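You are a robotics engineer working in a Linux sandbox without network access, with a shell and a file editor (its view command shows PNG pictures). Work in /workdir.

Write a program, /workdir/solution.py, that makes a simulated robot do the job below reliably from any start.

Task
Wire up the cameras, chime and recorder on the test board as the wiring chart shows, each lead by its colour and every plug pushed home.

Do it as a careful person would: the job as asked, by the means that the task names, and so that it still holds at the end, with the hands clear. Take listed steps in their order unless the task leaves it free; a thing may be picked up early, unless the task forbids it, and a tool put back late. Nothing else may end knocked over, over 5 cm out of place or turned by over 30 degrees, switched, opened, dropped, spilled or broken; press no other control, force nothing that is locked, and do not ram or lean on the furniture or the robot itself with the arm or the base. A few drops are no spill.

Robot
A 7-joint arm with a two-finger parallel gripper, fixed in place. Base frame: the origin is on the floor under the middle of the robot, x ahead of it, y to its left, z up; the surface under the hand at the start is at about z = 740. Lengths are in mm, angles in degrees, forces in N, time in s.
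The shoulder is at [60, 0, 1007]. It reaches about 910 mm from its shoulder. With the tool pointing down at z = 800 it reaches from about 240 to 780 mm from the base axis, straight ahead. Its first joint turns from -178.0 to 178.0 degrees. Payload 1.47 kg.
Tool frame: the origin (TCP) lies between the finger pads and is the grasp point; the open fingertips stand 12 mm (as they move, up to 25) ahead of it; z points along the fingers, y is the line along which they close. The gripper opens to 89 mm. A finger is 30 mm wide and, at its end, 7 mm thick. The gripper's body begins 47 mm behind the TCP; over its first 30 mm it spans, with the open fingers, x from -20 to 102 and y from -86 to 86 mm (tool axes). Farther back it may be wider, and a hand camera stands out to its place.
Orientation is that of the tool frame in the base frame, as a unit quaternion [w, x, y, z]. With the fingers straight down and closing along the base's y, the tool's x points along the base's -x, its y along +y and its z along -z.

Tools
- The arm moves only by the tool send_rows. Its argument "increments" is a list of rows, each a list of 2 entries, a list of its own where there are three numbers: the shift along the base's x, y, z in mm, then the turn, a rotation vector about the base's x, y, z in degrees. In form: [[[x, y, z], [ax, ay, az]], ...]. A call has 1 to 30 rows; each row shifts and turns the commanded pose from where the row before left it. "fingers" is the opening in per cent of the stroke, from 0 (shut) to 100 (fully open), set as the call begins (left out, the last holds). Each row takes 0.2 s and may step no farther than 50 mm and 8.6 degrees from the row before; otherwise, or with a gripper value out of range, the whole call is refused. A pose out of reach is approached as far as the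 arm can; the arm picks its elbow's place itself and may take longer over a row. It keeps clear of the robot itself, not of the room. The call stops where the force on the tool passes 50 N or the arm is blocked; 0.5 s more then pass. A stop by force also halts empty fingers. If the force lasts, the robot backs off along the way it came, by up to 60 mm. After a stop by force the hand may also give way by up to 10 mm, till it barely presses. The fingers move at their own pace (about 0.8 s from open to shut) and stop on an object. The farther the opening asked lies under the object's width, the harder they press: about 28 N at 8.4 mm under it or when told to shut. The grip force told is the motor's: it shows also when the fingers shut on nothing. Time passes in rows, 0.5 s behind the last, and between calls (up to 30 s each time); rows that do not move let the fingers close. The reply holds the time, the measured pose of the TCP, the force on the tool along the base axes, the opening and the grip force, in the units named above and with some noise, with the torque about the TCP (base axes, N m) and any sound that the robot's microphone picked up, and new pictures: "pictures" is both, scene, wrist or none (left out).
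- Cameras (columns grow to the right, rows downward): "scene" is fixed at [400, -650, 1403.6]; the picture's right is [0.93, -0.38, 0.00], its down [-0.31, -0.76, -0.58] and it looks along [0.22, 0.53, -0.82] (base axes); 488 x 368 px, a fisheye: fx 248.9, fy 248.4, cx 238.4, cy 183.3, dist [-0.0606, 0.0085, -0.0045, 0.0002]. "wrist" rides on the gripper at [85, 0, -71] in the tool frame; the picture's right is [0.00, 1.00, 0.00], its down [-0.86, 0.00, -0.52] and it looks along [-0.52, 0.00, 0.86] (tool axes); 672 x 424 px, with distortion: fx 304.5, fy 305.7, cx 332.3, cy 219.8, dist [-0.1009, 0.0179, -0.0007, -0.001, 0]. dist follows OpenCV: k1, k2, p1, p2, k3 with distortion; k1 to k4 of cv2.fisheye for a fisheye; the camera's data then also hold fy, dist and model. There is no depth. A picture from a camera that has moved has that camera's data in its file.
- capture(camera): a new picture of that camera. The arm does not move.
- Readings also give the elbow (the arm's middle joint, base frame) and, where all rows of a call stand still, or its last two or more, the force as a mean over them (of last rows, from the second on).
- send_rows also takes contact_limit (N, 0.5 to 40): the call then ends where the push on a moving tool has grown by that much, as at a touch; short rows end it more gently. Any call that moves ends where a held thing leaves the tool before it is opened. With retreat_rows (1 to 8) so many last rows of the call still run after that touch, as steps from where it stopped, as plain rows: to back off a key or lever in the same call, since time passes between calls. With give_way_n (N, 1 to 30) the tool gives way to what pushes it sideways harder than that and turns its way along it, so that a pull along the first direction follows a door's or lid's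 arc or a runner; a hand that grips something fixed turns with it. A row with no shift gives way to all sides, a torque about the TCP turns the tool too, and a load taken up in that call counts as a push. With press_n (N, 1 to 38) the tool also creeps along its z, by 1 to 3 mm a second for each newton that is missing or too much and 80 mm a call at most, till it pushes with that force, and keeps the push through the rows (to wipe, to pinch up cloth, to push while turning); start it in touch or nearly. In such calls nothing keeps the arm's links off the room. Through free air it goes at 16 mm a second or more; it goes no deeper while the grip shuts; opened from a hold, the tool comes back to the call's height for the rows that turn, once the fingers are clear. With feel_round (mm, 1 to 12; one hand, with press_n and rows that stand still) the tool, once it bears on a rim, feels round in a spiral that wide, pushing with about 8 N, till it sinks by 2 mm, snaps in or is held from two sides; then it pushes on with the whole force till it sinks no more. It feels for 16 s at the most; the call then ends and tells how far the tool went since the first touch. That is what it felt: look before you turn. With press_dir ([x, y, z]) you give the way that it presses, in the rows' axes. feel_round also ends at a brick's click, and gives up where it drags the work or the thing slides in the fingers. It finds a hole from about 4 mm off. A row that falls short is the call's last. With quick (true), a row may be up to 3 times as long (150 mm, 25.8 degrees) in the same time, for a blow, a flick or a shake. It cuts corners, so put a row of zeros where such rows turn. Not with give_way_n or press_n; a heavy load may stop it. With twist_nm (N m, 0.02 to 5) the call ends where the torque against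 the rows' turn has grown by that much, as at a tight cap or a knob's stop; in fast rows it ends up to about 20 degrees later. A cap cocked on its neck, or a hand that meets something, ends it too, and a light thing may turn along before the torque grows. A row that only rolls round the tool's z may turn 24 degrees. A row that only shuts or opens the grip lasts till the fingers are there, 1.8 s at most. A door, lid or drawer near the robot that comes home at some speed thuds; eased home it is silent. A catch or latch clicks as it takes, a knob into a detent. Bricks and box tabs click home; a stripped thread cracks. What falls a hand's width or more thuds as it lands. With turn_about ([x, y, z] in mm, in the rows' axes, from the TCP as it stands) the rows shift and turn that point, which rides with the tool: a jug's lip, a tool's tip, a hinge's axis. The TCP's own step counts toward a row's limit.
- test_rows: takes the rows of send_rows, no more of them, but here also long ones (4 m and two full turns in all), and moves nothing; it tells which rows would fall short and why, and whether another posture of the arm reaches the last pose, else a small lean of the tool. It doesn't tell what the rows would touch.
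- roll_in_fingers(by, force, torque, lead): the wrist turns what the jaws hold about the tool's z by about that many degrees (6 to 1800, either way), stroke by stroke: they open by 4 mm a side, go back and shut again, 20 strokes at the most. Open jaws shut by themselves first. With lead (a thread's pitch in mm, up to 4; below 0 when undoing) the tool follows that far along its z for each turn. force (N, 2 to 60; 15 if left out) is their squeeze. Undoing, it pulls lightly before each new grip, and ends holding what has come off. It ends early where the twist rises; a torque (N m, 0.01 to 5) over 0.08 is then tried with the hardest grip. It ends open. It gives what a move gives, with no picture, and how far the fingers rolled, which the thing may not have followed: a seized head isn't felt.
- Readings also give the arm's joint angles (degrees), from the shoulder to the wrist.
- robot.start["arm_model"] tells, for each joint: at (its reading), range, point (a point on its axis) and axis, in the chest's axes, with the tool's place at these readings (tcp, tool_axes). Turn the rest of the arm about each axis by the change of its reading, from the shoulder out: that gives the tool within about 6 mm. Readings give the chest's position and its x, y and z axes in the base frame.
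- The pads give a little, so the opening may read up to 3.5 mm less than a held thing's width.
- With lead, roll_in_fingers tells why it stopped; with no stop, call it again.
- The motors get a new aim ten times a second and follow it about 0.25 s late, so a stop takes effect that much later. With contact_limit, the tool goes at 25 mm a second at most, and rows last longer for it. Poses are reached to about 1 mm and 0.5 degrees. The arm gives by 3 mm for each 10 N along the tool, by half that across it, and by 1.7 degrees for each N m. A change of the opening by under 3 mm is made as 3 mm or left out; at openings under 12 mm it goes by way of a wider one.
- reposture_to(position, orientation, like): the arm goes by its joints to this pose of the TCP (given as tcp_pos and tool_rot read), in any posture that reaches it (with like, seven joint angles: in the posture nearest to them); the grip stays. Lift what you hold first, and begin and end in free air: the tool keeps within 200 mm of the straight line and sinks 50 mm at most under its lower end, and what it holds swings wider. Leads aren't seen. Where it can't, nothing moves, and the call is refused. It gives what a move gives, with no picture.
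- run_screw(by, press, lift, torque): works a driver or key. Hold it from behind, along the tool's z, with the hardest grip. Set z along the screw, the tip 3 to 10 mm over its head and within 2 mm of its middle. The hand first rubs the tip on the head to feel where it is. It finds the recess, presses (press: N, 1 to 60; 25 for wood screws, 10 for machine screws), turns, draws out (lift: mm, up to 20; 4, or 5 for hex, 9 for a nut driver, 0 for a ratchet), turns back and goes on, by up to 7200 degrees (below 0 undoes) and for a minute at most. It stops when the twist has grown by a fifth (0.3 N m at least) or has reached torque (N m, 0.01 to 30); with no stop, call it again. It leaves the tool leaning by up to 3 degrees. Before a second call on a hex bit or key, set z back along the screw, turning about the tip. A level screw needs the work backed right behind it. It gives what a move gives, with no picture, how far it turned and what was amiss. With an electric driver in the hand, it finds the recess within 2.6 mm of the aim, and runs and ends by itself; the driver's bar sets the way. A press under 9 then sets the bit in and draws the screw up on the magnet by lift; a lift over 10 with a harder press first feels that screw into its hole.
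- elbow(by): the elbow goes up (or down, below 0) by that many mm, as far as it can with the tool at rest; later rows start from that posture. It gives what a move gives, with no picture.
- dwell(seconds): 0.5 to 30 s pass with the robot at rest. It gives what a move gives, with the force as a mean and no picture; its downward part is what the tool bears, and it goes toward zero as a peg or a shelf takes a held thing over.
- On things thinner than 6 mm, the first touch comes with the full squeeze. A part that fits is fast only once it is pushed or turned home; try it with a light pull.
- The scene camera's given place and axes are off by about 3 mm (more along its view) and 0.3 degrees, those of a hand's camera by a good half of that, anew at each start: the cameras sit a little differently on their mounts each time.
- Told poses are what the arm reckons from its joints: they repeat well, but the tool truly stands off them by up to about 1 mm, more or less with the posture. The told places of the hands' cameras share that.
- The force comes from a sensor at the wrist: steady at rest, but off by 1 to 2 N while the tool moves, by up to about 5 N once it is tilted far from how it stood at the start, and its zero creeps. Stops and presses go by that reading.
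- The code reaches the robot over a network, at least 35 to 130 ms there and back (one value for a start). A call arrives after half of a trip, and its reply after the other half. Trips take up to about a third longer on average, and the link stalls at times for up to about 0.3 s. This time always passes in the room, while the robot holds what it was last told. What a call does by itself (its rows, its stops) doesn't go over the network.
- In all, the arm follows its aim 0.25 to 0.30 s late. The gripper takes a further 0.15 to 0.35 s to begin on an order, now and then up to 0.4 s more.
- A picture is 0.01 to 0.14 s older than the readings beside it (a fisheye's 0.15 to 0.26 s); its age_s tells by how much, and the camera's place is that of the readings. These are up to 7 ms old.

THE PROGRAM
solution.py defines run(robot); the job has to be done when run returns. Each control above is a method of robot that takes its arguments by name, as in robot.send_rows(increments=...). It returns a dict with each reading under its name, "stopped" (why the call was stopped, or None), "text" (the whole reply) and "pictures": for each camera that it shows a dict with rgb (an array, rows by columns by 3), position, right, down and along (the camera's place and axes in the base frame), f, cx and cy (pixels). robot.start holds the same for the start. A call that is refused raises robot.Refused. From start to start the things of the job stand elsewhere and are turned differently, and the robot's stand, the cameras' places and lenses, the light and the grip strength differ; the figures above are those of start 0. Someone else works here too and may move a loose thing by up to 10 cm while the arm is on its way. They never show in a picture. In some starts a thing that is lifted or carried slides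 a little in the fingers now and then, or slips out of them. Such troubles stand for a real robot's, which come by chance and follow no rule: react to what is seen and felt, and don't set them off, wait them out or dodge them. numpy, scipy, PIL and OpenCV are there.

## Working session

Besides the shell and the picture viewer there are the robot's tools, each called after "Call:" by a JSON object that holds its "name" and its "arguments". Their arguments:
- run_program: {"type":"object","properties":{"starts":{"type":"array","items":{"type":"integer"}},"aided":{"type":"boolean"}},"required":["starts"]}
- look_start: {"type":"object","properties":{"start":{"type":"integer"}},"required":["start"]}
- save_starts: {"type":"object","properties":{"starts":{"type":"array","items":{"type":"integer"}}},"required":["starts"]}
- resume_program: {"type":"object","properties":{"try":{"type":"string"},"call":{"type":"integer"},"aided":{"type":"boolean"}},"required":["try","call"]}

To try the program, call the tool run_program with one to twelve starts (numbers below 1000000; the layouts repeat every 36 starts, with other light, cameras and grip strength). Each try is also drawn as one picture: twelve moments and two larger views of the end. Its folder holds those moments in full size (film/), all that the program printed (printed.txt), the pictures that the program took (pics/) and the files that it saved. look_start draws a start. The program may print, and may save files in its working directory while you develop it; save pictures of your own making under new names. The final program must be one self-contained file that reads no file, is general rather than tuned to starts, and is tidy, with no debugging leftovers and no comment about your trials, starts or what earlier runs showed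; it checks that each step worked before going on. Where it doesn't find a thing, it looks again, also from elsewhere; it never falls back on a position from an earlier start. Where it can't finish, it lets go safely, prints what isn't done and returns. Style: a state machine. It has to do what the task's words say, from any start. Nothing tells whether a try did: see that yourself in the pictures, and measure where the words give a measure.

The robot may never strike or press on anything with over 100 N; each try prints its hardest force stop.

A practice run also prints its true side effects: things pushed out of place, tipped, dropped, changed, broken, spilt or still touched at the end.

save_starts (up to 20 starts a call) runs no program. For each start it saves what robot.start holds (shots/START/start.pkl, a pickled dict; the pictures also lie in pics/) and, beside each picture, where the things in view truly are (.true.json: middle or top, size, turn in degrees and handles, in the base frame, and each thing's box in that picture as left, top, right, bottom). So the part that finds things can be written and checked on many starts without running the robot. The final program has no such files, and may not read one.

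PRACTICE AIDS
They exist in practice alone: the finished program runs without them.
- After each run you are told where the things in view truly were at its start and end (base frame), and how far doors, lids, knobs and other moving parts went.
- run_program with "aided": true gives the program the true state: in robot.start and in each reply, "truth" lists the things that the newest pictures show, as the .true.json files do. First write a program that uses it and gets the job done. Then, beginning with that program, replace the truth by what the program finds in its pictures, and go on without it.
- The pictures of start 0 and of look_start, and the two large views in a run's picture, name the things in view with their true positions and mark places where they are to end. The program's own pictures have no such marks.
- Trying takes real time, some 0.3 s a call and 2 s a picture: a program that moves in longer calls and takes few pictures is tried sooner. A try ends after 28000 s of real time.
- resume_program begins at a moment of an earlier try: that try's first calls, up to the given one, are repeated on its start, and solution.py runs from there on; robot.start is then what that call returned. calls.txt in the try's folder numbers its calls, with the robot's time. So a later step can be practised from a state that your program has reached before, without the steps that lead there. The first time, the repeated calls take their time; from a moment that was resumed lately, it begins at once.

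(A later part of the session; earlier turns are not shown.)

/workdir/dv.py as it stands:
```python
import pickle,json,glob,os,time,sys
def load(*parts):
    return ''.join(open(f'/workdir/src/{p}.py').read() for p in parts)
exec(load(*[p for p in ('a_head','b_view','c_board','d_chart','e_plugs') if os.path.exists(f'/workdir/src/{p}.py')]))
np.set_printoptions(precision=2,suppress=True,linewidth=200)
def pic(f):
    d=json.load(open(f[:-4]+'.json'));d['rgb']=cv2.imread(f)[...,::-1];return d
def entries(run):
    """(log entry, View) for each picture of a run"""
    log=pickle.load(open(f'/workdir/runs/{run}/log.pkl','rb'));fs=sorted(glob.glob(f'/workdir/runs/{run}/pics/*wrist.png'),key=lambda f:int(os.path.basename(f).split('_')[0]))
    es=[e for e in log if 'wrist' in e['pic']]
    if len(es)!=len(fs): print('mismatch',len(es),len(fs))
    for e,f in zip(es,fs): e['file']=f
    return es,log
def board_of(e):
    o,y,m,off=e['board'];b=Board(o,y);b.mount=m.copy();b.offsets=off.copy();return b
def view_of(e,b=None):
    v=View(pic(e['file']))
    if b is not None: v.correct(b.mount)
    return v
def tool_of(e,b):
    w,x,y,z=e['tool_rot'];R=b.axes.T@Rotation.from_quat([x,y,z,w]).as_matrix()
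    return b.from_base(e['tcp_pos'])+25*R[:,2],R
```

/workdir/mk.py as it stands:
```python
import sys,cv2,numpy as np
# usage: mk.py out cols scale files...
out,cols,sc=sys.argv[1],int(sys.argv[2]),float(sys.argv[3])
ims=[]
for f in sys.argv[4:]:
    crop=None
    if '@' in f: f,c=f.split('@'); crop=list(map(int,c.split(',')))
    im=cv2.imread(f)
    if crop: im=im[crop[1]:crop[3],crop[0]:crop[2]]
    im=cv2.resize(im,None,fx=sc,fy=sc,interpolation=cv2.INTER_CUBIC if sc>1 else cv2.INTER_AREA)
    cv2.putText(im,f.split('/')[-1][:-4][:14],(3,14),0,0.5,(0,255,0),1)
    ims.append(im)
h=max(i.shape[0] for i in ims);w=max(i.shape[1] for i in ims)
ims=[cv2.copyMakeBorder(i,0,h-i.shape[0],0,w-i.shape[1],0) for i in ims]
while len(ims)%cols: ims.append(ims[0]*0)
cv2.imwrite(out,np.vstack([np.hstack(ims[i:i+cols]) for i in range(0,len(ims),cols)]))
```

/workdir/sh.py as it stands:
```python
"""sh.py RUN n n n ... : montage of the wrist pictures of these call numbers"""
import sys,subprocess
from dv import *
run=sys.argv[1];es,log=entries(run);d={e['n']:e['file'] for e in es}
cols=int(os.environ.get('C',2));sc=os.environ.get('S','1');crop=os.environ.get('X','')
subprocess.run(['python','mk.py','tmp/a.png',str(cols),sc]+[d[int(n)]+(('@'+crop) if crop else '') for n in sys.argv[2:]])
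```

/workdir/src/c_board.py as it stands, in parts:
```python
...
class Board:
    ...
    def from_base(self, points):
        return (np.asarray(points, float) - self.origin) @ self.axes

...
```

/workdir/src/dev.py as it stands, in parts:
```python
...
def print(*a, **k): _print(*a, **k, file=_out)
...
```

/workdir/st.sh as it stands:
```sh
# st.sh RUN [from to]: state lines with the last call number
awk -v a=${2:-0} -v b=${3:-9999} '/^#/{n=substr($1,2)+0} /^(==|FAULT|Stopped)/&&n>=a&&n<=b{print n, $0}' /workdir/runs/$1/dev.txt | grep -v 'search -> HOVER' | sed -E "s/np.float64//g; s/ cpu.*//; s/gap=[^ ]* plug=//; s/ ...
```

Call:
{"name": "run_program", "arguments": {"starts": [408,403,304,305,35,24,25,302,416,418,422,423], "aided": true}}

```text
start 408: the program ran to its end; ended at 626 s after 276 calls; force stops 0; side effects: none; picture: runs/028_start408/film.png
truly, at the start (base frame, mm): black lead middle [307.0, 507.0, 750.0]; black usb plug middle [237.0, 600.0, 752.0], turned 47.0 degrees; black small usb plug middle [210.0, 571.0, 752.0], turned 47.0 degrees; white lead middle [252.0, 449.0, 750.0]; white usb plug middle [182.0, 542.0, 752.0], turned 47.0 degrees; white small usb plug middle [155.0, 513.0, 752.0], turned 47.0 degrees; red lead middle [460.0, 306.0, 750.0]; red usb plug middle [391.0, 399.0, 752.0], turned 47.0 degrees; red round plug middle [364.0, 370.0, 753.0], turned 47.0 degrees; blue lead middle [669.0, 164.0, 751.0]; blue network plug middle [598.0, 259.0, 754.0], turned 47.0 degrees; blue network plug middle [571.0, 229.0, 754.0], turned 47.0 degrees; yellow lead middle [614.0, 106.0, 751.0]; yellow network plug middle [543.0, 200.0, 754.0], turned 47.0 degrees; yellow network plug middle [516.0, 171.0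, 754.0], turned 47.0 degrees
truly, at the end (base frame, mm): black lead middle [368.0, 511.0, 768.0]; black usb plug middle [477.0, 474.0, 786.0], turned -48.0 degrees; black small usb plug middle [307.0, 644.0, 786.0], turned -45.0 degrees; white lead middle [340.0, 455.0, 766.0]; white usb plug middle [451.0, 500.0, 786.0], turned -46.0 degrees; white small usb plug middle [381.0, 570.0, 786.0], turned -44.0 degrees; red lead middle [509.0, 335.0, 767.0]; red usb plug middle [504.0, 447.0, 786.0], turned -45.0 degrees; red round plug middle [561.0, 390.0, 786.0], turned -46.0 degrees; blue lead middle [675.0, 229.0, 765.0]; blue network plug middle [597.0, 358.0, 786.0], turned -45.0 degrees; blue network plug middle [756.0, 200.0, 786.0], turned -45.0 degrees; yellow lead middle [641.0, 211.0, 767.0]; yellow network plug middle [628.0, 327.0, 786.0], turned -45.0 degrees; yellow network plug middle [692.0, 263.0, 786.0], turned -45.0 degrees; test board middle [491.0, 391.0, 799.0], turned -45.0 degrees
wired 10 {'find_board': 1, 'hover': 12, 'grasp': 10, 'reseat': 3} unwind 0 short 0

start 403: the program ran to its end; ended at 536 s after 232 calls; force stops 0; side effects: none; picture: runs/028_start403/film.png
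truly, at the start (base frame, mm): black lead middle [225.0, 428.0, 750.0]; black usb plug middle [158.0, 523.0, 752.0], turned 45.0 degrees; white lead middle [168.0, 372.0, 750.0]; white usb plug middle [101.0, 467.0, 752.0], turned 45.0 degrees; white small usb plug middle [73.0, 439.0, 752.0], turned 45.0 degrees; red lead middle [372.0, 222.0, 750.0]; red usb plug middle [306.0, 317.0, 752.0], turned 45.0 degrees; red round plug middle [277.0, 289.0, 753.0], turned 45.0 degrees; blue lead middle [576.0, 73.0, 751.0]; blue network plug middle [508.0, 170.0, 754.0], turned 45.0 degrees; blue network plug middle [479.0, 142.0, 754.0], turned 45.0 degrees; yellow lead middle [518.0, 16.0, 751.0]; yellow network plug middle [451.0, 113.0, 754.0], turned 45.0 degrees; yellow network plug middle [422.0, 85.0, 754.0], turned 45.0 degrees; test board middle [403.0, 297.0, 799.0], turned -45.0 degrees
truly, at the end (base frame, mm): black lead middle [300.0, 434.0, 768.0]; black usb plug middle [411.0, 398.0, 786.0], turned -46.0 degrees; black small usb plug middle [240.0, 569.0, 786.0], turned -45.0 degrees; white lead middle [275.0, 379.0, 766.0]; white usb plug middle [385.0, 425.0, 786.0], turned -45.0 degrees; white small usb plug middle [315.0, 495.0, 786.0], turned -45.0 degrees; red lead middle [444.0, 259.0, 766.0]; red usb plug middle [438.0, 371.0, 786.0], turned -43.0 degrees; red round plug middle [495.0, 315.0, 786.0], turned -46.0 degrees; blue lead middle [608.0, 152.0, 765.0]; blue network plug middle [531.0, 283.0, 786.0], turned -45.0 degrees; blue network plug middle [690.0, 125.0, 786.0], turned -45.0 degrees; yellow lead middle [574.0, 136.0, 766.0]; yellow network plug middle [563.0, 252.0, 786.0], turned -45.0 degrees; yellow network plug middle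 [626.0, 188.0, 786.0], turned -45.0 degrees; test board middle [425.0, 315.0, 799.0], turned -45.0 degrees
wired 10 {'find_board': 1, 'hover': 13, 'grasp': 10} unwind 4 short 0

start 304: the program ran to its end; ended at 544 s after 240 calls; force stops 0; side effects: none; picture: runs/028_start304/film.png
truly, at the start (base frame, mm): black lead middle [262.0, 618.0, 750.0]; white lead middle [203.0, 563.0, 750.0]; red lead middle [404.0, 408.0, 750.0]; red usb plug middle [340.0, 506.0, 752.0], turned 43.0 degrees; red round plug middle [311.0, 478.0, 753.0], turned 43.0 degrees; blue lead middle [603.0, 254.0, 751.0]; blue network plug middle [538.0, 353.0, 754.0], turned 43.0 degrees; blue network plug middle [509.0, 325.0, 754.0], turned 43.0 degrees; yellow lead middle [545.0, 199.0, 751.0]; yellow network plug middle [480.0, 298.0, 754.0], turned 43.0 degrees; yellow network plug middle [451.0, 271.0, 754.0], turned 43.0 degrees; test board middle [436.0, 483.0, 799.0], turned -47.0 degrees
truly, at the end (base frame, mm): black lead middle [332.0, 615.0, 768.0]; black usb plug middle [443.0, 579.0, 786.0], turned -45.0 degrees; black small usb plug middle [272.0, 750.0, 786.0], turned -44.0 degrees; white lead middle [307.0, 559.0, 766.0]; white usb plug middle [417.0, 605.0, 786.0], turned -45.0 degrees; white small usb plug middle [346.0, 676.0, 786.0], turned -45.0 degrees; red lead middle [474.0, 441.0, 767.0]; red usb plug middle [469.0, 553.0, 786.0], turned -45.0 degrees; red round plug middle [527.0, 496.0, 786.0], turned -45.0 degrees; blue lead middle [640.0, 333.0, 765.0]; blue network plug middle [563.0, 463.0, 786.0], turned -44.0 degrees; blue network plug middle [721.0, 305.0, 786.0], turned -45.0 degrees; yellow lead middle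 [607.0, 317.0, 766.0]; yellow network plug middle [594.0, 432.0, 786.0], turned -45.0 degrees; yellow network plug middle [657.0, 369.0, 786.0], turned -45.0 degrees; test board middle [456.0, 496.0, 799.0], turned -45.0 degrees
wired 10 {'find_board': 1, 'hover': 13, 'grasp': 10} unwind 0 short 0

start 305: the program ran to its end; ended at 519 s after 220 calls; force stops 0; side effects: none; picture: runs/028_start305/film.png
truly, at the start (base frame, mm): black lead middle [325.0, 535.0, 750.0]; black usb plug middle [259.0, 631.0, 752.0], turned 45.0 degrees; black small usb plug middle [231.0, 603.0, 752.0], turned 45.0 degrees; white lead middle [268.0, 479.0, 750.0]; white usb plug middle [202.0, 575.0, 752.0], turned 45.0 degrees; white small usb plug middle [174.0, 547.0, 752.0], turned 45.0 degrees; red lead middle [472.0, 329.0, 750.0]; red usb plug middle [406.0, 425.0, 752.0], turned 45.0 degrees; red round plug middle [378.0, 397.0, 753.0], turned 45.0 degrees; blue lead middle [676.0, 179.0, 751.0]; blue network plug middle [608.0, 277.0, 754.0], turned 45.0 degrees; blue network plug middle [579.0, 249.0, 754.0], turned 45.0 degrees; yellow lead middle [618.0, 123.0, 751.0]; yellow network plug middle [551.0, 221.0, 754.0], turned 45.0 degrees
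truly, at the end (base frame, mm): black lead middle [407.0, 544.0, 768.0]; black usb plug middle [515.0, 507.0, 786.0], turned -45.0 degrees; black small usb plug middle [343.0, 678.0, 786.0], turned -44.0 degrees; white lead middle [378.0, 488.0, 766.0]; white usb plug middle [488.0, 534.0, 786.0], turned -45.0 degrees; white small usb plug middle [417.0, 604.0, 786.0], turned -45.0 degrees; red lead middle [546.0, 369.0, 767.0]; red usb plug middle [541.0, 481.0, 786.0], turned -45.0 degrees; red round plug middle [598.0, 424.0, 786.0], turned -45.0 degrees; blue lead middle [711.0, 262.0, 765.0]; blue network plug middle [634.0, 392.0, 786.0], turned -45.0 degrees; blue network plug middle [793.0, 234.0, 786.0], turned -45.0 degrees; yellow lead middle [678.0, 246.0, 766.0]; yellow network plug middle [665.0, 361.0, 786.0], turned -45.0 degrees; yellow network plug middle [729.0, 298.0, 786.0], turned -45.0 degrees; test board middle [528.0, 424.0, 799.0], turned -45.0 degrees
truly, parts that move: light switch rocker turns from -7 (shut) to 7 (open) degrees: 7 at the start, 7 to 7 on the way, 7 at the end
wired 10 {'find_board': 1, 'hover': 14, 'grasp': 10} unwind 0 short 0

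start 35: the program ran to its end; ended at 530 s after 231 calls; force stops 0; side effects: none; picture: runs/028_start35/film.png
truly, at the start (base frame, mm): black lead middle [148.0, 505.0, 750.0]; black usb plug middle [80.0, 599.0, 752.0], turned 46.0 degrees; black small usb plug middle [52.0, 571.0, 752.0], turned 46.0 degrees; white lead middle [92.0, 448.0, 750.0]; white usb plug middle [24.0, 542.0, 752.0], turned 46.0 degrees; white small usb plug middle [-4.0, 513.0, 752.0], turned 46.0 degrees; red lead middle [299.0, 302.0, 750.0]; red usb plug middle [231.0, 396.0, 752.0], turned 46.0 degrees; red round plug middle [203.0, 368.0, 753.0], turned 46.0 degrees; blue lead middle [506.0, 157.0, 751.0]; blue network plug middle [436.0, 253.0, 754.0], turned 46.0 degrees; blue network plug middle [408.0, 224.0, 754.0], turned 46.0 degrees; yellow lead middle [450.0, 100.0, 751.0]; yellow network plug middle [380.0, 196.0, 754.0], turned 46.0 degrees; yellow network plug middle [352.0, 167.0, 754.0], turned 46.0 degrees; test board middle [329.0, 378.0, 799.0], turned -44.0 degrees
truly, at the end (base frame, mm): black lead middle [223.0, 516.0, 768.0]; black usb plug middle [331.0, 479.0, 786.0], turned -45.0 degrees; black small usb plug middle [160.0, 650.0, 786.0], turned -45.0 degrees; white lead middle [194.0, 459.0, 766.0]; white usb plug middle [305.0, 505.0, 786.0], turned -45.0 degrees; white small usb plug middle [234.0, 576.0, 786.0], turned -45.0 degrees; red lead middle [362.0, 341.0, 767.0]; red usb plug middle [357.0, 453.0, 786.0], turned -45.0 degrees; red round plug middle [414.0, 396.0, 786.0], turned -46.0 degrees; blue lead middle [528.0, 234.0, 765.0]; blue network plug middle [451.0, 363.0, 786.0], turned -45.0 degrees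; blue network plug middle [609.0, 205.0, 786.0], turned -45.0 degrees; yellow lead middle [494.0, 217.0, 766.0]; yellow network plug middle [482.0, 332.0, 786.0], turned -45.0 degrees; yellow network plug middle [545.0, 269.0, 786.0], turned -45.0 degrees; test board middle [344.0, 396.0, 799.0], turned -45.0 degrees
wired 10 {'find_board': 1, 'hover': 14, 'grasp': 10} unwind 2 short 0

start 24: the program ran to its end; ended at 531 s after 228 calls; force stops 0; side effects: none; picture: runs/028_start24/film.png
truly, at the start (base frame, mm): black lead middle [246.0, 436.0, 750.0]; black usb plug middle [180.0, 532.0, 752.0], turned 44.0 degrees; white lead middle [189.0, 380.0, 750.0]; white usb plug middle [123.0, 476.0, 752.0], turned 44.0 degrees; red lead middle [392.0, 229.0, 750.0]; red usb plug middle [326.0, 325.0, 752.0], turned 44.0 degrees; blue lead middle [594.0, 78.0, 751.0]; blue network plug middle [527.0, 176.0, 754.0], turned 44.0 degrees; blue network plug middle [499.0, 148.0, 754.0], turned 44.0 degrees; yellow lead middle [537.0, 23.0, 751.0]; yellow network plug middle [470.0, 120.0, 754.0], turned 44.0 degrees; yellow network plug middle [441.0, 92.0, 754.0], turned 44.0 degrees
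truly, at the end (base frame, mm): black lead middle [310.0, 429.0, 768.0]; black usb plug middle [418.0, 392.0, 786.0], turned -45.0 degrees; black small usb plug middle [247.0, 563.0, 786.0], turned -45.0 degrees; white lead middle [281.0, 372.0, 766.0]; white usb plug middle [392.0, 418.0, 786.0], turned -45.0 degrees; white small usb plug middle [321.0, 489.0, 786.0], turned -45.0 degrees; red lead middle [449.0, 254.0, 767.0]; red usb plug middle [444.0, 366.0, 786.0], turned -45.0 degrees; red round plug middle [501.0, 309.0, 786.0], turned -46.0 degrees; blue lead middle [614.0, 147.0, 765.0]; blue network plug middle [538.0, 277.0, 786.0], turned -45.0 degrees; blue network plug middle [696.0, 119.0, 786.0], turned -45.0 degrees; yellow lead middle [581.0, 130.0, 766.0]; yellow network plug middle [569.0, 246.0, 786.0], turned -45.0 degrees; yellow network plug middle [632.0, 182.0, 786.0], turned -45.0 degrees; test board middle [431.0, 309.0, 799.0], turned -45.0 degrees
truly, parts that move: light switch rocker turns from -7 (shut) to 7 (open) degrees: 7 at the start, 7 to 7 on the way, 7 at the end
wired 10 {'find_board': 1, 'hover': 14, 'grasp': 10} unwind 3 short 0

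start 25: the program ran to its end; ended at 516 s after 223 calls; force stops 0; side effects: none; picture: runs/028_start25/film.png
truly, at the start (base frame, mm): black lead middle [223.0, 523.0, 750.0]; black usb plug middle [154.0, 617.0, 752.0], turned 46.0 degrees; black small usb plug middle [127.0, 588.0, 752.0], turned 46.0 degrees; white lead middle [167.0, 466.0, 750.0]; white usb plug middle [99.0, 560.0, 752.0], turned 46.0 degrees; white small usb plug middle [71.0, 531.0, 752.0], turned 46.0 degrees; red lead middle [374.0, 320.0, 750.0]; red usb plug middle [306.0, 414.0, 752.0], turned 46.0 degrees; red round plug middle [278.0, 386.0, 753.0], turned 46.0 degrees; blue lead middle [581.0, 175.0, 751.0]; blue network plug middle [511.0, 271.0, 754.0], turned 46.0 degrees; blue network plug middle [483.0, 242.0, 754.0], turned 46.0 degrees; yellow lead middle [525.0, 118.0, 751.0]; yellow network plug middle [456.0, 214.0, 754.0], turned 46.0 degrees; yellow network plug middle [428.0, 185.0, 754.0], turned 46.0 degrees; test board middle [404.0, 396.0, 799.0], turned -44.0 degrees
truly, at the end (base frame, mm): black lead middle [285.0, 523.0, 768.0]; black usb plug middle [394.0, 486.0, 786.0], turned -45.0 degrees; black small usb plug middle [223.0, 657.0, 786.0], turned -45.0 degrees; white lead middle [258.0, 466.0, 766.0]; white usb plug middle [368.0, 512.0, 786.0], turned -45.0 degrees; white small usb plug middle [297.0, 583.0, 786.0], turned -45.0 degrees; red lead middle [427.0, 348.0, 767.0]; red usb plug middle [421.0, 460.0, 786.0], turned -45.0 degrees; red round plug middle [478.0, 403.0, 786.0], turned -45.0 degrees; blue lead middle [590.0, 240.0, 765.0]; blue network plug middle [514.0, 370.0, 786.0], turned -45.0 degrees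; blue network plug middle [673.0, 212.0, 786.0], turned -45.0 degrees; yellow lead middle [558.0, 224.0, 766.0]; yellow network plug middle [545.0, 340.0, 786.0], turned -45.0 degrees; yellow network plug middle [609.0, 276.0, 785.0], turned -45.0 degrees; test board middle [408.0, 403.0, 799.0], turned -45.0 degrees
wired 10 {'find_board': 1, 'hover': 13, 'grasp': 10} unwind 1 short 0

start 302: the program ran to its end; ended at 509 s after 220 calls; force stops 0; side effects: none; picture: runs/028_start302/film.png
truly, at the start (base frame, mm): black lead middle [334.0, 476.0, 750.0]; black usb plug middle [270.0, 573.0, 752.0], turned 43.0 degrees; black small usb plug middle [241.0, 545.0, 752.0], turned 43.0 degrees; white lead middle [275.0, 421.0, 750.0]; white usb plug middle [211.0, 518.0, 752.0], turned 43.0 degrees; white small usb plug middle [182.0, 490.0, 752.0], turned 43.0 degrees; red lead middle [476.0, 266.0, 750.0]; red usb plug middle [412.0, 363.0, 752.0], turned 43.0 degrees; red round plug middle [382.0, 336.0, 753.0], turned 43.0 degrees; blue lead middle [676.0, 112.0, 751.0]; blue network plug middle [610.0, 211.0, 754.0], turned 43.0 degrees; blue network plug middle [581.0, 183.0, 754.0], turned 43.0 degrees; yellow lead middle [617.0, 57.0, 751.0]; yellow network plug middle [552.0, 156.0, 754.0], turned 43.0 degrees; yellow network plug middle [523.0, 128.0, 754.0], turned 43.0 degrees
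truly, at the end (base frame, mm): black lead middle [405.0, 471.0, 768.0]; black usb plug middle [516.0, 435.0, 786.0], turned -45.0 degrees; black small usb plug middle [345.0, 606.0, 786.0], turned -45.0 degrees; white lead middle [379.0, 416.0, 766.0]; white usb plug middle [490.0, 462.0, 786.0], turned -45.0 degrees; white small usb plug middle [419.0, 532.0, 786.0], turned -45.0 degrees; red lead middle [549.0, 296.0, 766.0]; red usb plug middle [542.0, 408.0, 786.0], turned -41.0 degrees; red round plug middle [599.0, 352.0, 786.0], turned -45.0 degrees; blue lead middle [713.0, 190.0, 765.0]; blue network plug middle [636.0, 320.0, 786.0], turned -45.0 degrees; blue network plug middle [794.0, 162.0, 786.0], turned -45.0 degrees; yellow lead middle [680.0, 173.0, 767.0]; yellow network plug middle [667.0, 289.0, 786.0], turned -45.0 degrees; yellow network plug middle [730.0, 225.0, 786.0], turned -45.0 degrees; test board middle [529.0, 352.0, 799.0], turned -45.0 degrees
truly, parts that move: light switch rocker turns from -7 (shut) to 7 (open) degrees: 7 at the start, 7 to 7 on the way, 7 at the end
wired 10 {'find_board': 1, 'hover': 13, 'grasp': 10} unwind 1 short 0

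start 416: the program ran to its end; ended at 513 s after 229 calls; force stops 0; side effects: none; picture: runs/028_start416/film.png
truly, at the start (base frame, mm): black lead middle [267.0, 408.0, 750.0]; white lead middle [209.0, 352.0, 750.0]; red lead middle [411.0, 199.0, 750.0]; red usb plug middle [346.0, 296.0, 752.0], turned 44.0 degrees; red round plug middle [317.0, 268.0, 753.0], turned 44.0 degrees; blue lead middle [613.0, 48.0, 751.0]; blue network plug middle [546.0, 146.0, 754.0], turned 44.0 degrees; blue network plug middle [518.0, 118.0, 754.0], turned 44.0 degrees; yellow lead middle [555.0, -8.0, 751.0]; yellow network plug middle [489.0, 90.0, 754.0], turned 44.0 degrees; yellow network plug middle [460.0, 62.0, 754.0], turned 44.0 degrees
truly, at the end (base frame, mm): black lead middle [333.0, 402.0, 768.0]; black usb plug middle [444.0, 366.0, 786.0], turned -45.0 degrees; black small usb plug middle [273.0, 537.0, 786.0], turned -45.0 degrees; white lead middle [307.0, 347.0, 766.0]; white usb plug middle [417.0, 392.0, 786.0], turned -45.0 degrees; white small usb plug middle [347.0, 463.0, 786.0], turned -45.0 degrees; red lead middle [475.0, 228.0, 767.0]; red usb plug middle [470.0, 340.0, 786.0], turned -45.0 degrees; red round plug middle [527.0, 283.0, 786.0], turned -45.0 degrees; blue lead middle [640.0, 121.0, 765.0]; blue network plug middle [563.0, 251.0, 786.0], turned -45.0 degrees; blue network plug middle [722.0, 92.0, 786.0], turned -45.0 degrees; yellow lead middle [607.0, 104.0, 766.0]; yellow network plug middle [595.0, 220.0, 786.0], turned -45.0 degrees; yellow network plug middle [658.0, 156.0, 786.0], turned -45.0 degrees; test board middle [457.0, 283.0, 799.0], turned -45.0 degrees
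truly, parts that move: light switch rocker turns from -7 (shut) to 7 (open) degrees: 7 at the start, 7 to 7 on the way, 7 at the end
wired 10 {'find_board': 1, 'hover': 13, 'grasp': 10} unwind 4 short 0

start 418: the program ran to its end; ended at 519 s after 226 calls; force stops 0; side effects: none; picture: runs/028_start418/film.png
truly, at the start (base frame, mm): black lead middle [300.0, 587.0, 750.0]; black usb plug middle [235.0, 683.0, 752.0], turned 44.0 degrees; black small usb plug middle [206.0, 655.0, 752.0], turned 44.0 degrees; white lead middle [243.0, 531.0, 750.0]; white usb plug middle [177.0, 627.0, 752.0], turned 44.0 degrees; white small usb plug middle [149.0, 599.0, 752.0], turned 44.0 degrees; red lead middle [446.0, 380.0, 750.0]; red usb plug middle [381.0, 476.0, 752.0], turned 44.0 degrees; red round plug middle [352.0, 448.0, 753.0], turned 44.0 degrees; blue lead middle [649.0, 229.0, 751.0]; blue network plug middle [582.0, 327.0, 754.0], turned 44.0 degrees; blue network plug middle [553.0, 299.0, 754.0], turned 44.0 degrees; yellow lead middle [591.0, 173.0, 751.0]; yellow network plug middle [524.0, 271.0, 754.0], turned 44.0 degrees; yellow network plug middle [496.0, 243.0, 754.0], turned 44.0 degrees
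truly, at the end (base frame, mm): black lead middle [364.0, 581.0, 767.0]; black usb plug middle [476.0, 546.0, 786.0], turned -45.0 degrees; black small usb plug middle [305.0, 717.0, 786.0], turned -45.0 degrees; white lead middle [339.0, 526.0, 766.0]; white usb plug middle [449.0, 572.0, 786.0], turned -45.0 degrees; white small usb plug middle [379.0, 643.0, 786.0], turned -45.0 degrees; red lead middle [509.0, 406.0, 766.0]; red usb plug middle [503.0, 518.0, 786.0], turned -40.0 degrees; red round plug middle [559.0, 462.0, 786.0], turned -46.0 degrees; blue lead middle [674.0, 301.0, 765.0]; blue network plug middle [595.0, 430.0, 786.0], turned -44.0 degrees; blue network plug middle [754.0, 272.0, 786.0], turned -45.0 degrees; yellow lead middle [639.0, 284.0, 766.0]; yellow network plug middle [627.0, 399.0, 786.0], turned -45.0 degrees; yellow network plug middle [691.0, 336.0, 786.0], turned -45.0 degrees; test board middle [489.0, 463.0, 799.0], turned -45.0 degrees
wired 10 {'find_board': 1, 'hover': 13, 'grasp': 10} unwind 0 short 0

start 422: the program ran to its end; ended at 528 s after 224 calls; force stops 0; side effects: none; picture: runs/028_start422/film.png
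truly, at the start (base frame, mm): black lead middle [326.0, 542.0, 750.0]; black usb plug middle [258.0, 636.0, 752.0], turned 46.0 degrees; white lead middle [271.0, 485.0, 750.0]; red lead middle [478.0, 340.0, 750.0]; red usb plug middle [410.0, 434.0, 752.0], turned 46.0 degrees; red round plug middle [382.0, 405.0, 753.0], turned 46.0 degrees; blue lead middle [686.0, 195.0, 751.0]; blue network plug middle [615.0, 291.0, 754.0], turned 46.0 degrees; blue network plug middle [588.0, 262.0, 754.0], turned 46.0 degrees; yellow lead middle [630.0, 138.0, 751.0]; yellow network plug middle [560.0, 233.0, 754.0], turned 46.0 degrees; yellow network plug middle [532.0, 205.0, 754.0], turned 46.0 degrees; test board middle [507.0, 416.0, 799.0], turned -44.0 degrees
truly, at the end (base frame, mm): black lead middle [397.0, 551.0, 768.0]; black usb plug middle [507.0, 514.0, 786.0], turned -45.0 degrees; black small usb plug middle [336.0, 685.0, 786.0], turned -45.0 degrees; white lead middle [371.0, 495.0, 766.0]; white usb plug middle [481.0, 541.0, 786.0], turned -45.0 degrees; white small usb plug middle [411.0, 611.0, 786.0], turned -45.0 degrees; red lead middle [539.0, 376.0, 767.0]; red usb plug middle [534.0, 488.0, 786.0], turned -45.0 degrees; red round plug middle [591.0, 431.0, 786.0], turned -46.0 degrees; blue lead middle [704.0, 269.0, 765.0]; blue network plug middle [627.0, 399.0, 786.0], turned -45.0 degrees; blue network plug middle [785.0, 240.0, 786.0], turned -45.0 degrees; yellow lead middle [671.0, 252.0, 767.0]; yellow network plug middle [658.0, 367.0, 786.0], turned -45.0 degrees; yellow network plug middle [722.0, 304.0, 786.0], turned -45.0 degrees; test board middle [521.0, 431.0, 799.0], turned -45.0 degrees
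truly, parts that move: light switch rocker turns from -7 (shut) to 7 (open) degrees: 7 at the start, 7 to 7 on the way, 7 at the end
wired 10 {'find_board': 1, 'hover': 13, 'grasp': 10} unwind 0 short 0

start 423: the program ran to its end; ended at 530 s after 226 calls; force stops 0; side effects: none; picture: runs/028_start423/film.png
truly, at the start (base frame, mm): black lead middle [225.0, 493.0, 750.0]; black usb plug middle [159.0, 588.0, 752.0], turned 44.0 degrees; black small usb plug middle [131.0, 560.0, 752.0], turned 44.0 degrees; white lead middle [168.0, 437.0, 750.0]; white usb plug middle [102.0, 532.0, 752.0], turned 44.0 degrees; white small usb plug middle [73.0, 504.0, 752.0], turned 44.0 degrees; red lead middle [371.0, 286.0, 750.0]; red usb plug middle [305.0, 382.0, 752.0], turned 44.0 degrees; red round plug middle [276.0, 354.0, 753.0], turned 44.0 degrees; blue lead middle [574.0, 136.0, 751.0]; blue network plug middle [506.0, 233.0, 754.0], turned 44.0 degrees; blue network plug middle [478.0, 205.0, 754.0], turned 44.0 degrees; yellow lead middle [517.0, 80.0, 751.0]; yellow network plug middle [449.0, 177.0, 754.0], turned 44.0 degrees; yellow network plug middle [421.0, 149.0, 754.0], turned 44.0 degrees; light switch rocker middle [413.0, 767.0, 1193.0], turned to 7.0 degrees (shut -7.0, open 7.0)
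truly, at the end (base frame, mm): black lead middle [309.0, 504.0, 767.0]; black usb plug middle [414.0, 466.0, 786.0], turned -46.0 degrees; black small usb plug middle [243.0, 637.0, 786.0], turned -45.0 degrees; white lead middle [278.0, 447.0, 766.0]; white usb plug middle [388.0, 493.0, 786.0], turned -45.0 degrees; white small usb plug middle [317.0, 563.0, 786.0], turned -45.0 degrees; red lead middle [446.0, 328.0, 767.0]; red usb plug middle [441.0, 440.0, 786.0], turned -44.0 degrees; red round plug middle [498.0, 383.0, 786.0], turned -45.0 degrees; blue lead middle [610.0, 220.0, 765.0]; blue network plug middle [534.0, 351.0, 786.0], turned -45.0 degrees; blue network plug middle [692.0, 192.0, 786.0], turned -45.0 degrees; yellow lead middle [577.0, 204.0, 766.0]; yellow network plug middle [565.0, 320.0, 786.0], turned -45.0 degrees; yellow network plug middle [629.0, 256.0, 786.0], turned -45.0 degrees; test board middle [428.0, 383.0, 799.0], turned -45.0 degrees
truly, parts that move: light switch rocker turns from -7 (shut) to 7 (open) degrees: 7 at the start, 7 to 7 on the way, 7 at the end
wired 10 {'find_board': 1, 'hover': 14, 'grasp': 10} unwind 3 short 0
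```

```bash
cd /workdir; ls src; sh st.sh 028_start408 | grep -E 'check|reseat|inspect|insert' | head -40; grep -h '== check' runs/028_start408/dev.txt | cut -c1-60; cat tr.py; python tr.py 028_start418 'red usb' | tail -20
```

```text
a_head.py
b_view.py
c_board.py
d_chart.py
dev.py
e_plugs.py
f_arm.py
g_job.py
h_run.py
x2.py
xr.py
55 insert -> CHECK black s3 USB, [-329.6, -83.8], 183.4, 0.94 t3
57 check -> SEARCH black s3 USB, [-329.6, -83.8], 183.4, 0.94 t3
76 insert -> CHECK black s0 small USB, [-316.6, -122.6], 185.2, 0.94 t5
78 check -> SEARCH black s0 small USB, [-316.6, -122.6], 185.2, 0.94 t5
92 insert -> CHECK red s4 USB, [-80.3, -117.1], 180.8, 0.96 t3
94 check -> SEARCH red s4 USB, [-80.3, -117.1], 180.8, 0.96 t3
108 insert -> CHECK red s5 round, [-80.3, -157.7], 179.2, 0.96 t3
110 check -> SEARCH red s5 round, [-80.3, -157.7], 179.2, 0.96 t3
124 insert -> CHECK white s2 USB, [-328.4, -164.2], 183.0, 0.93 t3
126 check -> RESEAT white s2 USB, [-328.4, -164.2], 183.0, 0.93 t3
142 reseat -> CHECK white s2 USB, [-328.4, -164.2], 183.0, 0.93 t3
144 check -> SEARCH white s2 USB, [-328.4, -164.2], 183.0, 0.93 t3
165 insert -> CHECK white s1 small USB, [-296.5, -202.9], 169.5, 0.93 t5
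167 check -> RESEAT white s1 small USB, [-296.5, -202.9], 169.5, 0.93 t5
180 reseat -> CHECK white s1 small USB, [-296.5, -202.9], 169.5, 0.93 t5
182 check -> RESEAT white s1 small USB, [-296.5, -202.9], 169.5, 0.93 t5
195 reseat -> CHECK white s1 small USB, [-296.5, -202.9], 169.5, 0.93 t5
197 check -> SEARCH white s1 small USB, [-296.5, -202.9], 169.5, 0.93 t5
211 insert -> CHECK blue s6 network, [168.3, -76.3], 180.1, 0.95 t3
213 check -> SEARCH blue s6 network, [168.3, -76.3], 180.1, 0.95 t3
229 insert -> CHECK blue s9 network, [147.9, -119.6], 152.9, 0.95 t12
231 check -> SEARCH blue s9 network, [147.9, -119.6], 152.9, 0.95 t12
245 insert -> CHECK yellow s7 network, [169.2, -156.3], 180.3, 0.92 t3
247 check -> SEARCH yellow s7 network, [169.2, -156.3], 180.3, 0.92 t3
268 insert -> CHECK yellow s8 network, [127.5, -209.8], 187.6, 0.92 t12
270 check -> SEARCH yellow s8 network, [127.5, -209.8], 187.6, 0.92 t12
274 inspect -> FINISH yellow s8 network, [127.5, -209.8], 187.6, 0.92 t12
== check -> SEARCH black s3 gap=-0.9 plug=('USB', [-329.6, -
== check -> SEARCH black s0 gap=-0.9 plug=('small USB', [-31
== check -> SEARCH red s4 gap=-0.2 plug=('USB', [-80.3, -117
== check -> SEARCH red s5 gap=0.1 plug=('round', [-80.3, -15
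== check -> RESEAT white s2 gap=1.8 plug=('USB', [-328.4, -1
== check -> SEARCH white s2 gap=1.7 plug=('USB', [-328.4, -1
== check -> RESEAT white s1 gap=2.7 plug=('small USB', [-296
== check -> RESEAT white s1 gap=2.7 plug=('small USB', [-296
== check -> SEARCH white s1 gap=0.7 plug=('small USB', [-296
== check -> SEARCH blue s6 gap=-0.6 plug=('network', [168.3,
== check -> SEARCH blue s9 gap=-1.2 plug=('network', [147.9,
== check -> SEARCH yellow s7 gap=-0.2 plug=('network', [169.
== check -> SEARCH yellow s8 gap=-0.3 plug=('network', [127.
"""tr.py RUN 'name' : truth of a plug along a run"""
import sys
from dv import *
log=pickle.load(open(f'runs/{sys.argv[1]}/log.pkl','rb'));last=None
for e in log:
    if e['pic'] and 'board' in e and e['n']>31:
        b=board_of(e);r=[(b.from_base(t['centre']).round(0).tolist(),round(t['yaw']-b.yaw),t.get('tilt')) for t in e.get('truth') or [] if sys.argv[2] in t['name']]
        if r and r!=last: print(e['n'],e['tag'][0],e['lead'],r);last=r
33 survey:794 (None, None) [([-81.0, -116.0, 4.0], 90, 90)]
36 sweep:833 (None, None) [([-81.0, -117.0, 4.0], 90, 90)]
58 check:1040 ('black', 3) [([-81.0, -117.0, 5.0], 89, 91)]
95 check:1040 ('red', 4) [([-30.0, -13.0, 38.0], 1, 90)]
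111 check:1040 ('red', 5) [([-30.0, -13.0, 38.0], 2, 90)]
145 check:1040 ('white', 1) [([-30.0, -13.0, 38.0], 3, 90)]
161 check:1040 ('blue', 6) [([-30.0, -13.0, 38.0], 3, 91)]
179 check:1040 ('blue', 9) [([-29.0, -12.0, 38.0], 4, 91)]
196 check:1040 ('yellow', 7) [([-28.0, -13.0, 38.0], 4, 91)]
220 check:1040 ('yellow', 8) [([-28.0, -13.0, 38.0], 5, 91)]
```

```bash
cd /workdir; cat > t40.py <<'E'
import sys,glob
from dv import *
# seated plugs: extreme yaw / depth in the truth, over long runs
rows=[]
for d in sorted(sum([glob.glob(f'runs/{p}_*') for p in sys.argv[1:]],[])):
    log=pickle.load(open(d+'/log.pkl','rb'));m={}
    for e in log:
        if e['pic'] and 'board' in e and e['n']>31:
            b=board_of(e)
            for t in e.get('truth') or []:
                c=b.from_base(t['centre'])
                if 'plug' in t['name'] and abs(c[2]-38)<2 and c[1]>-15 and abs(t['yaw']+45)>3.5 and abs(t['yaw']+45)<20: m.setdefault(t['name'],[]).append((int(e.get('time',0)),round(t['yaw']+45),round(c[1],1)))
    for k,v in m.items(): print(d[5:],k,v[0],v[len(v)//2],v[-1])
    pops=[(e['n'],e['tag'][0]) for e in log if 'pop' in e['text']]
    if pops: print(d[5:],'POPS',pops)
E
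python t40.py 021 022 023 028 | sed 's/np.float64//g' | cut -c1-150; C=3 S=1.6 X=230,90,440,260 python sh.py 028_start408 57 94 126 144 167 182
```

```text
022_start0 white small usb plug (832, 4, (-13.2)) (968, 4, (-13.2)) (1013, 4, (-13.2))
022_start10 red usb plug (972, 4, (-12.8)) (1089, 4, (-12.8)) (1251, 5, (-12.1))
023_start292 black small usb plug (921, -6, (-13.9)) (921, -6, (-13.9)) (921, -6, (-13.9))
023_start292 white usb plug (921, -5, (-12.5)) (921, -5, (-12.5)) (921, -5, (-12.5))
023_start292 white small usb plug (921, -4, (-13.8)) (921, -4, (-13.8)) (921, -4, (-13.8))
023_start292 red round plug (921, -4, (-12.8)) (921, -4, (-12.8)) (921, -4, (-12.8))
023_start300 black small usb plug (0, 4, (-11.7)) (913, 4, (-12.2)) (1278, 4, (-12.2))
023_start300 red round plug (955, -6, (-11.9)) (1141, -5, (-11.9)) (1278, -5, (-11.9))
023_start301 white usb plug (1166, -4, (-12.1)) (1166, -4, (-12.1)) (1166, -4, (-12.1))
023_start301 red round plug (1166, -4, (-11.8)) (1166, -4, (-11.8)) (1166, -4, (-11.8))
023_start301 blue network plug (1202, 4, (1.7)) (1202, 4, (1.7)) (1202, 4, (1.7))
023_start303 black small usb plug (370, 4, (-13.5)) (370, 4, (-13.5)) (370, 4, (-13.5))
023_start303 black usb plug (897, -7, (-13.6)) (897, -7, (-13.6)) (897, -7, (-13.6))
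023_start303 white usb plug (897, -5, (-13.5)) (897, -5, (-13.5)) (897, -5, (-13.5))
023_start303 red round plug (897, -5, (-13.1)) (897, -5, (-13.1)) (897, -5, (-13.1))
023_start303 blue network plug (897, -4, (-8.6)) (897, -5, (-5.3)) (897, -5, (-5.3))
023_start303 yellow network plug (897, -4, (-8.0)) (897, -4, (-8.0)) (897, -4, (-8.0))
023_start305 red round plug (937, -8, (-11.8)) (0, -7, (-12.5)) (1223, -7, (-12.5))
023_start305 black small usb plug (984, 4, (-12.2)) (1018, 4, (-12.2)) (1226, 4, (-12.9))
023_start306 black small usb plug (549, -4, (-14.2)) (1317, -5, (-13.2)) (1540, -5, (-13.3))
023_start306 red round plug (1263, -4, (-11.6)) (1263, -4, (-11.6)) (1263, -4, (-11.6))
023_start306 blue network plug (1297, 5, (-2.5)) (1297, 5, (-2.5)) (1297, 5, (-2.5))
023_start307 black small usb plug (686, 4, (-13.6)) (1551, -4, (-13.2)) (1802, -4, (-13.2))
028_start302 red usb plug (497, 4, (-13.3)) (500, 4, (-13.3)) (500, 4, (-13.3))
028_start418 red usb plug (405, 4, (-12.2)) (466, 4, (-12.9)) (515, 5, (-12.9))
```

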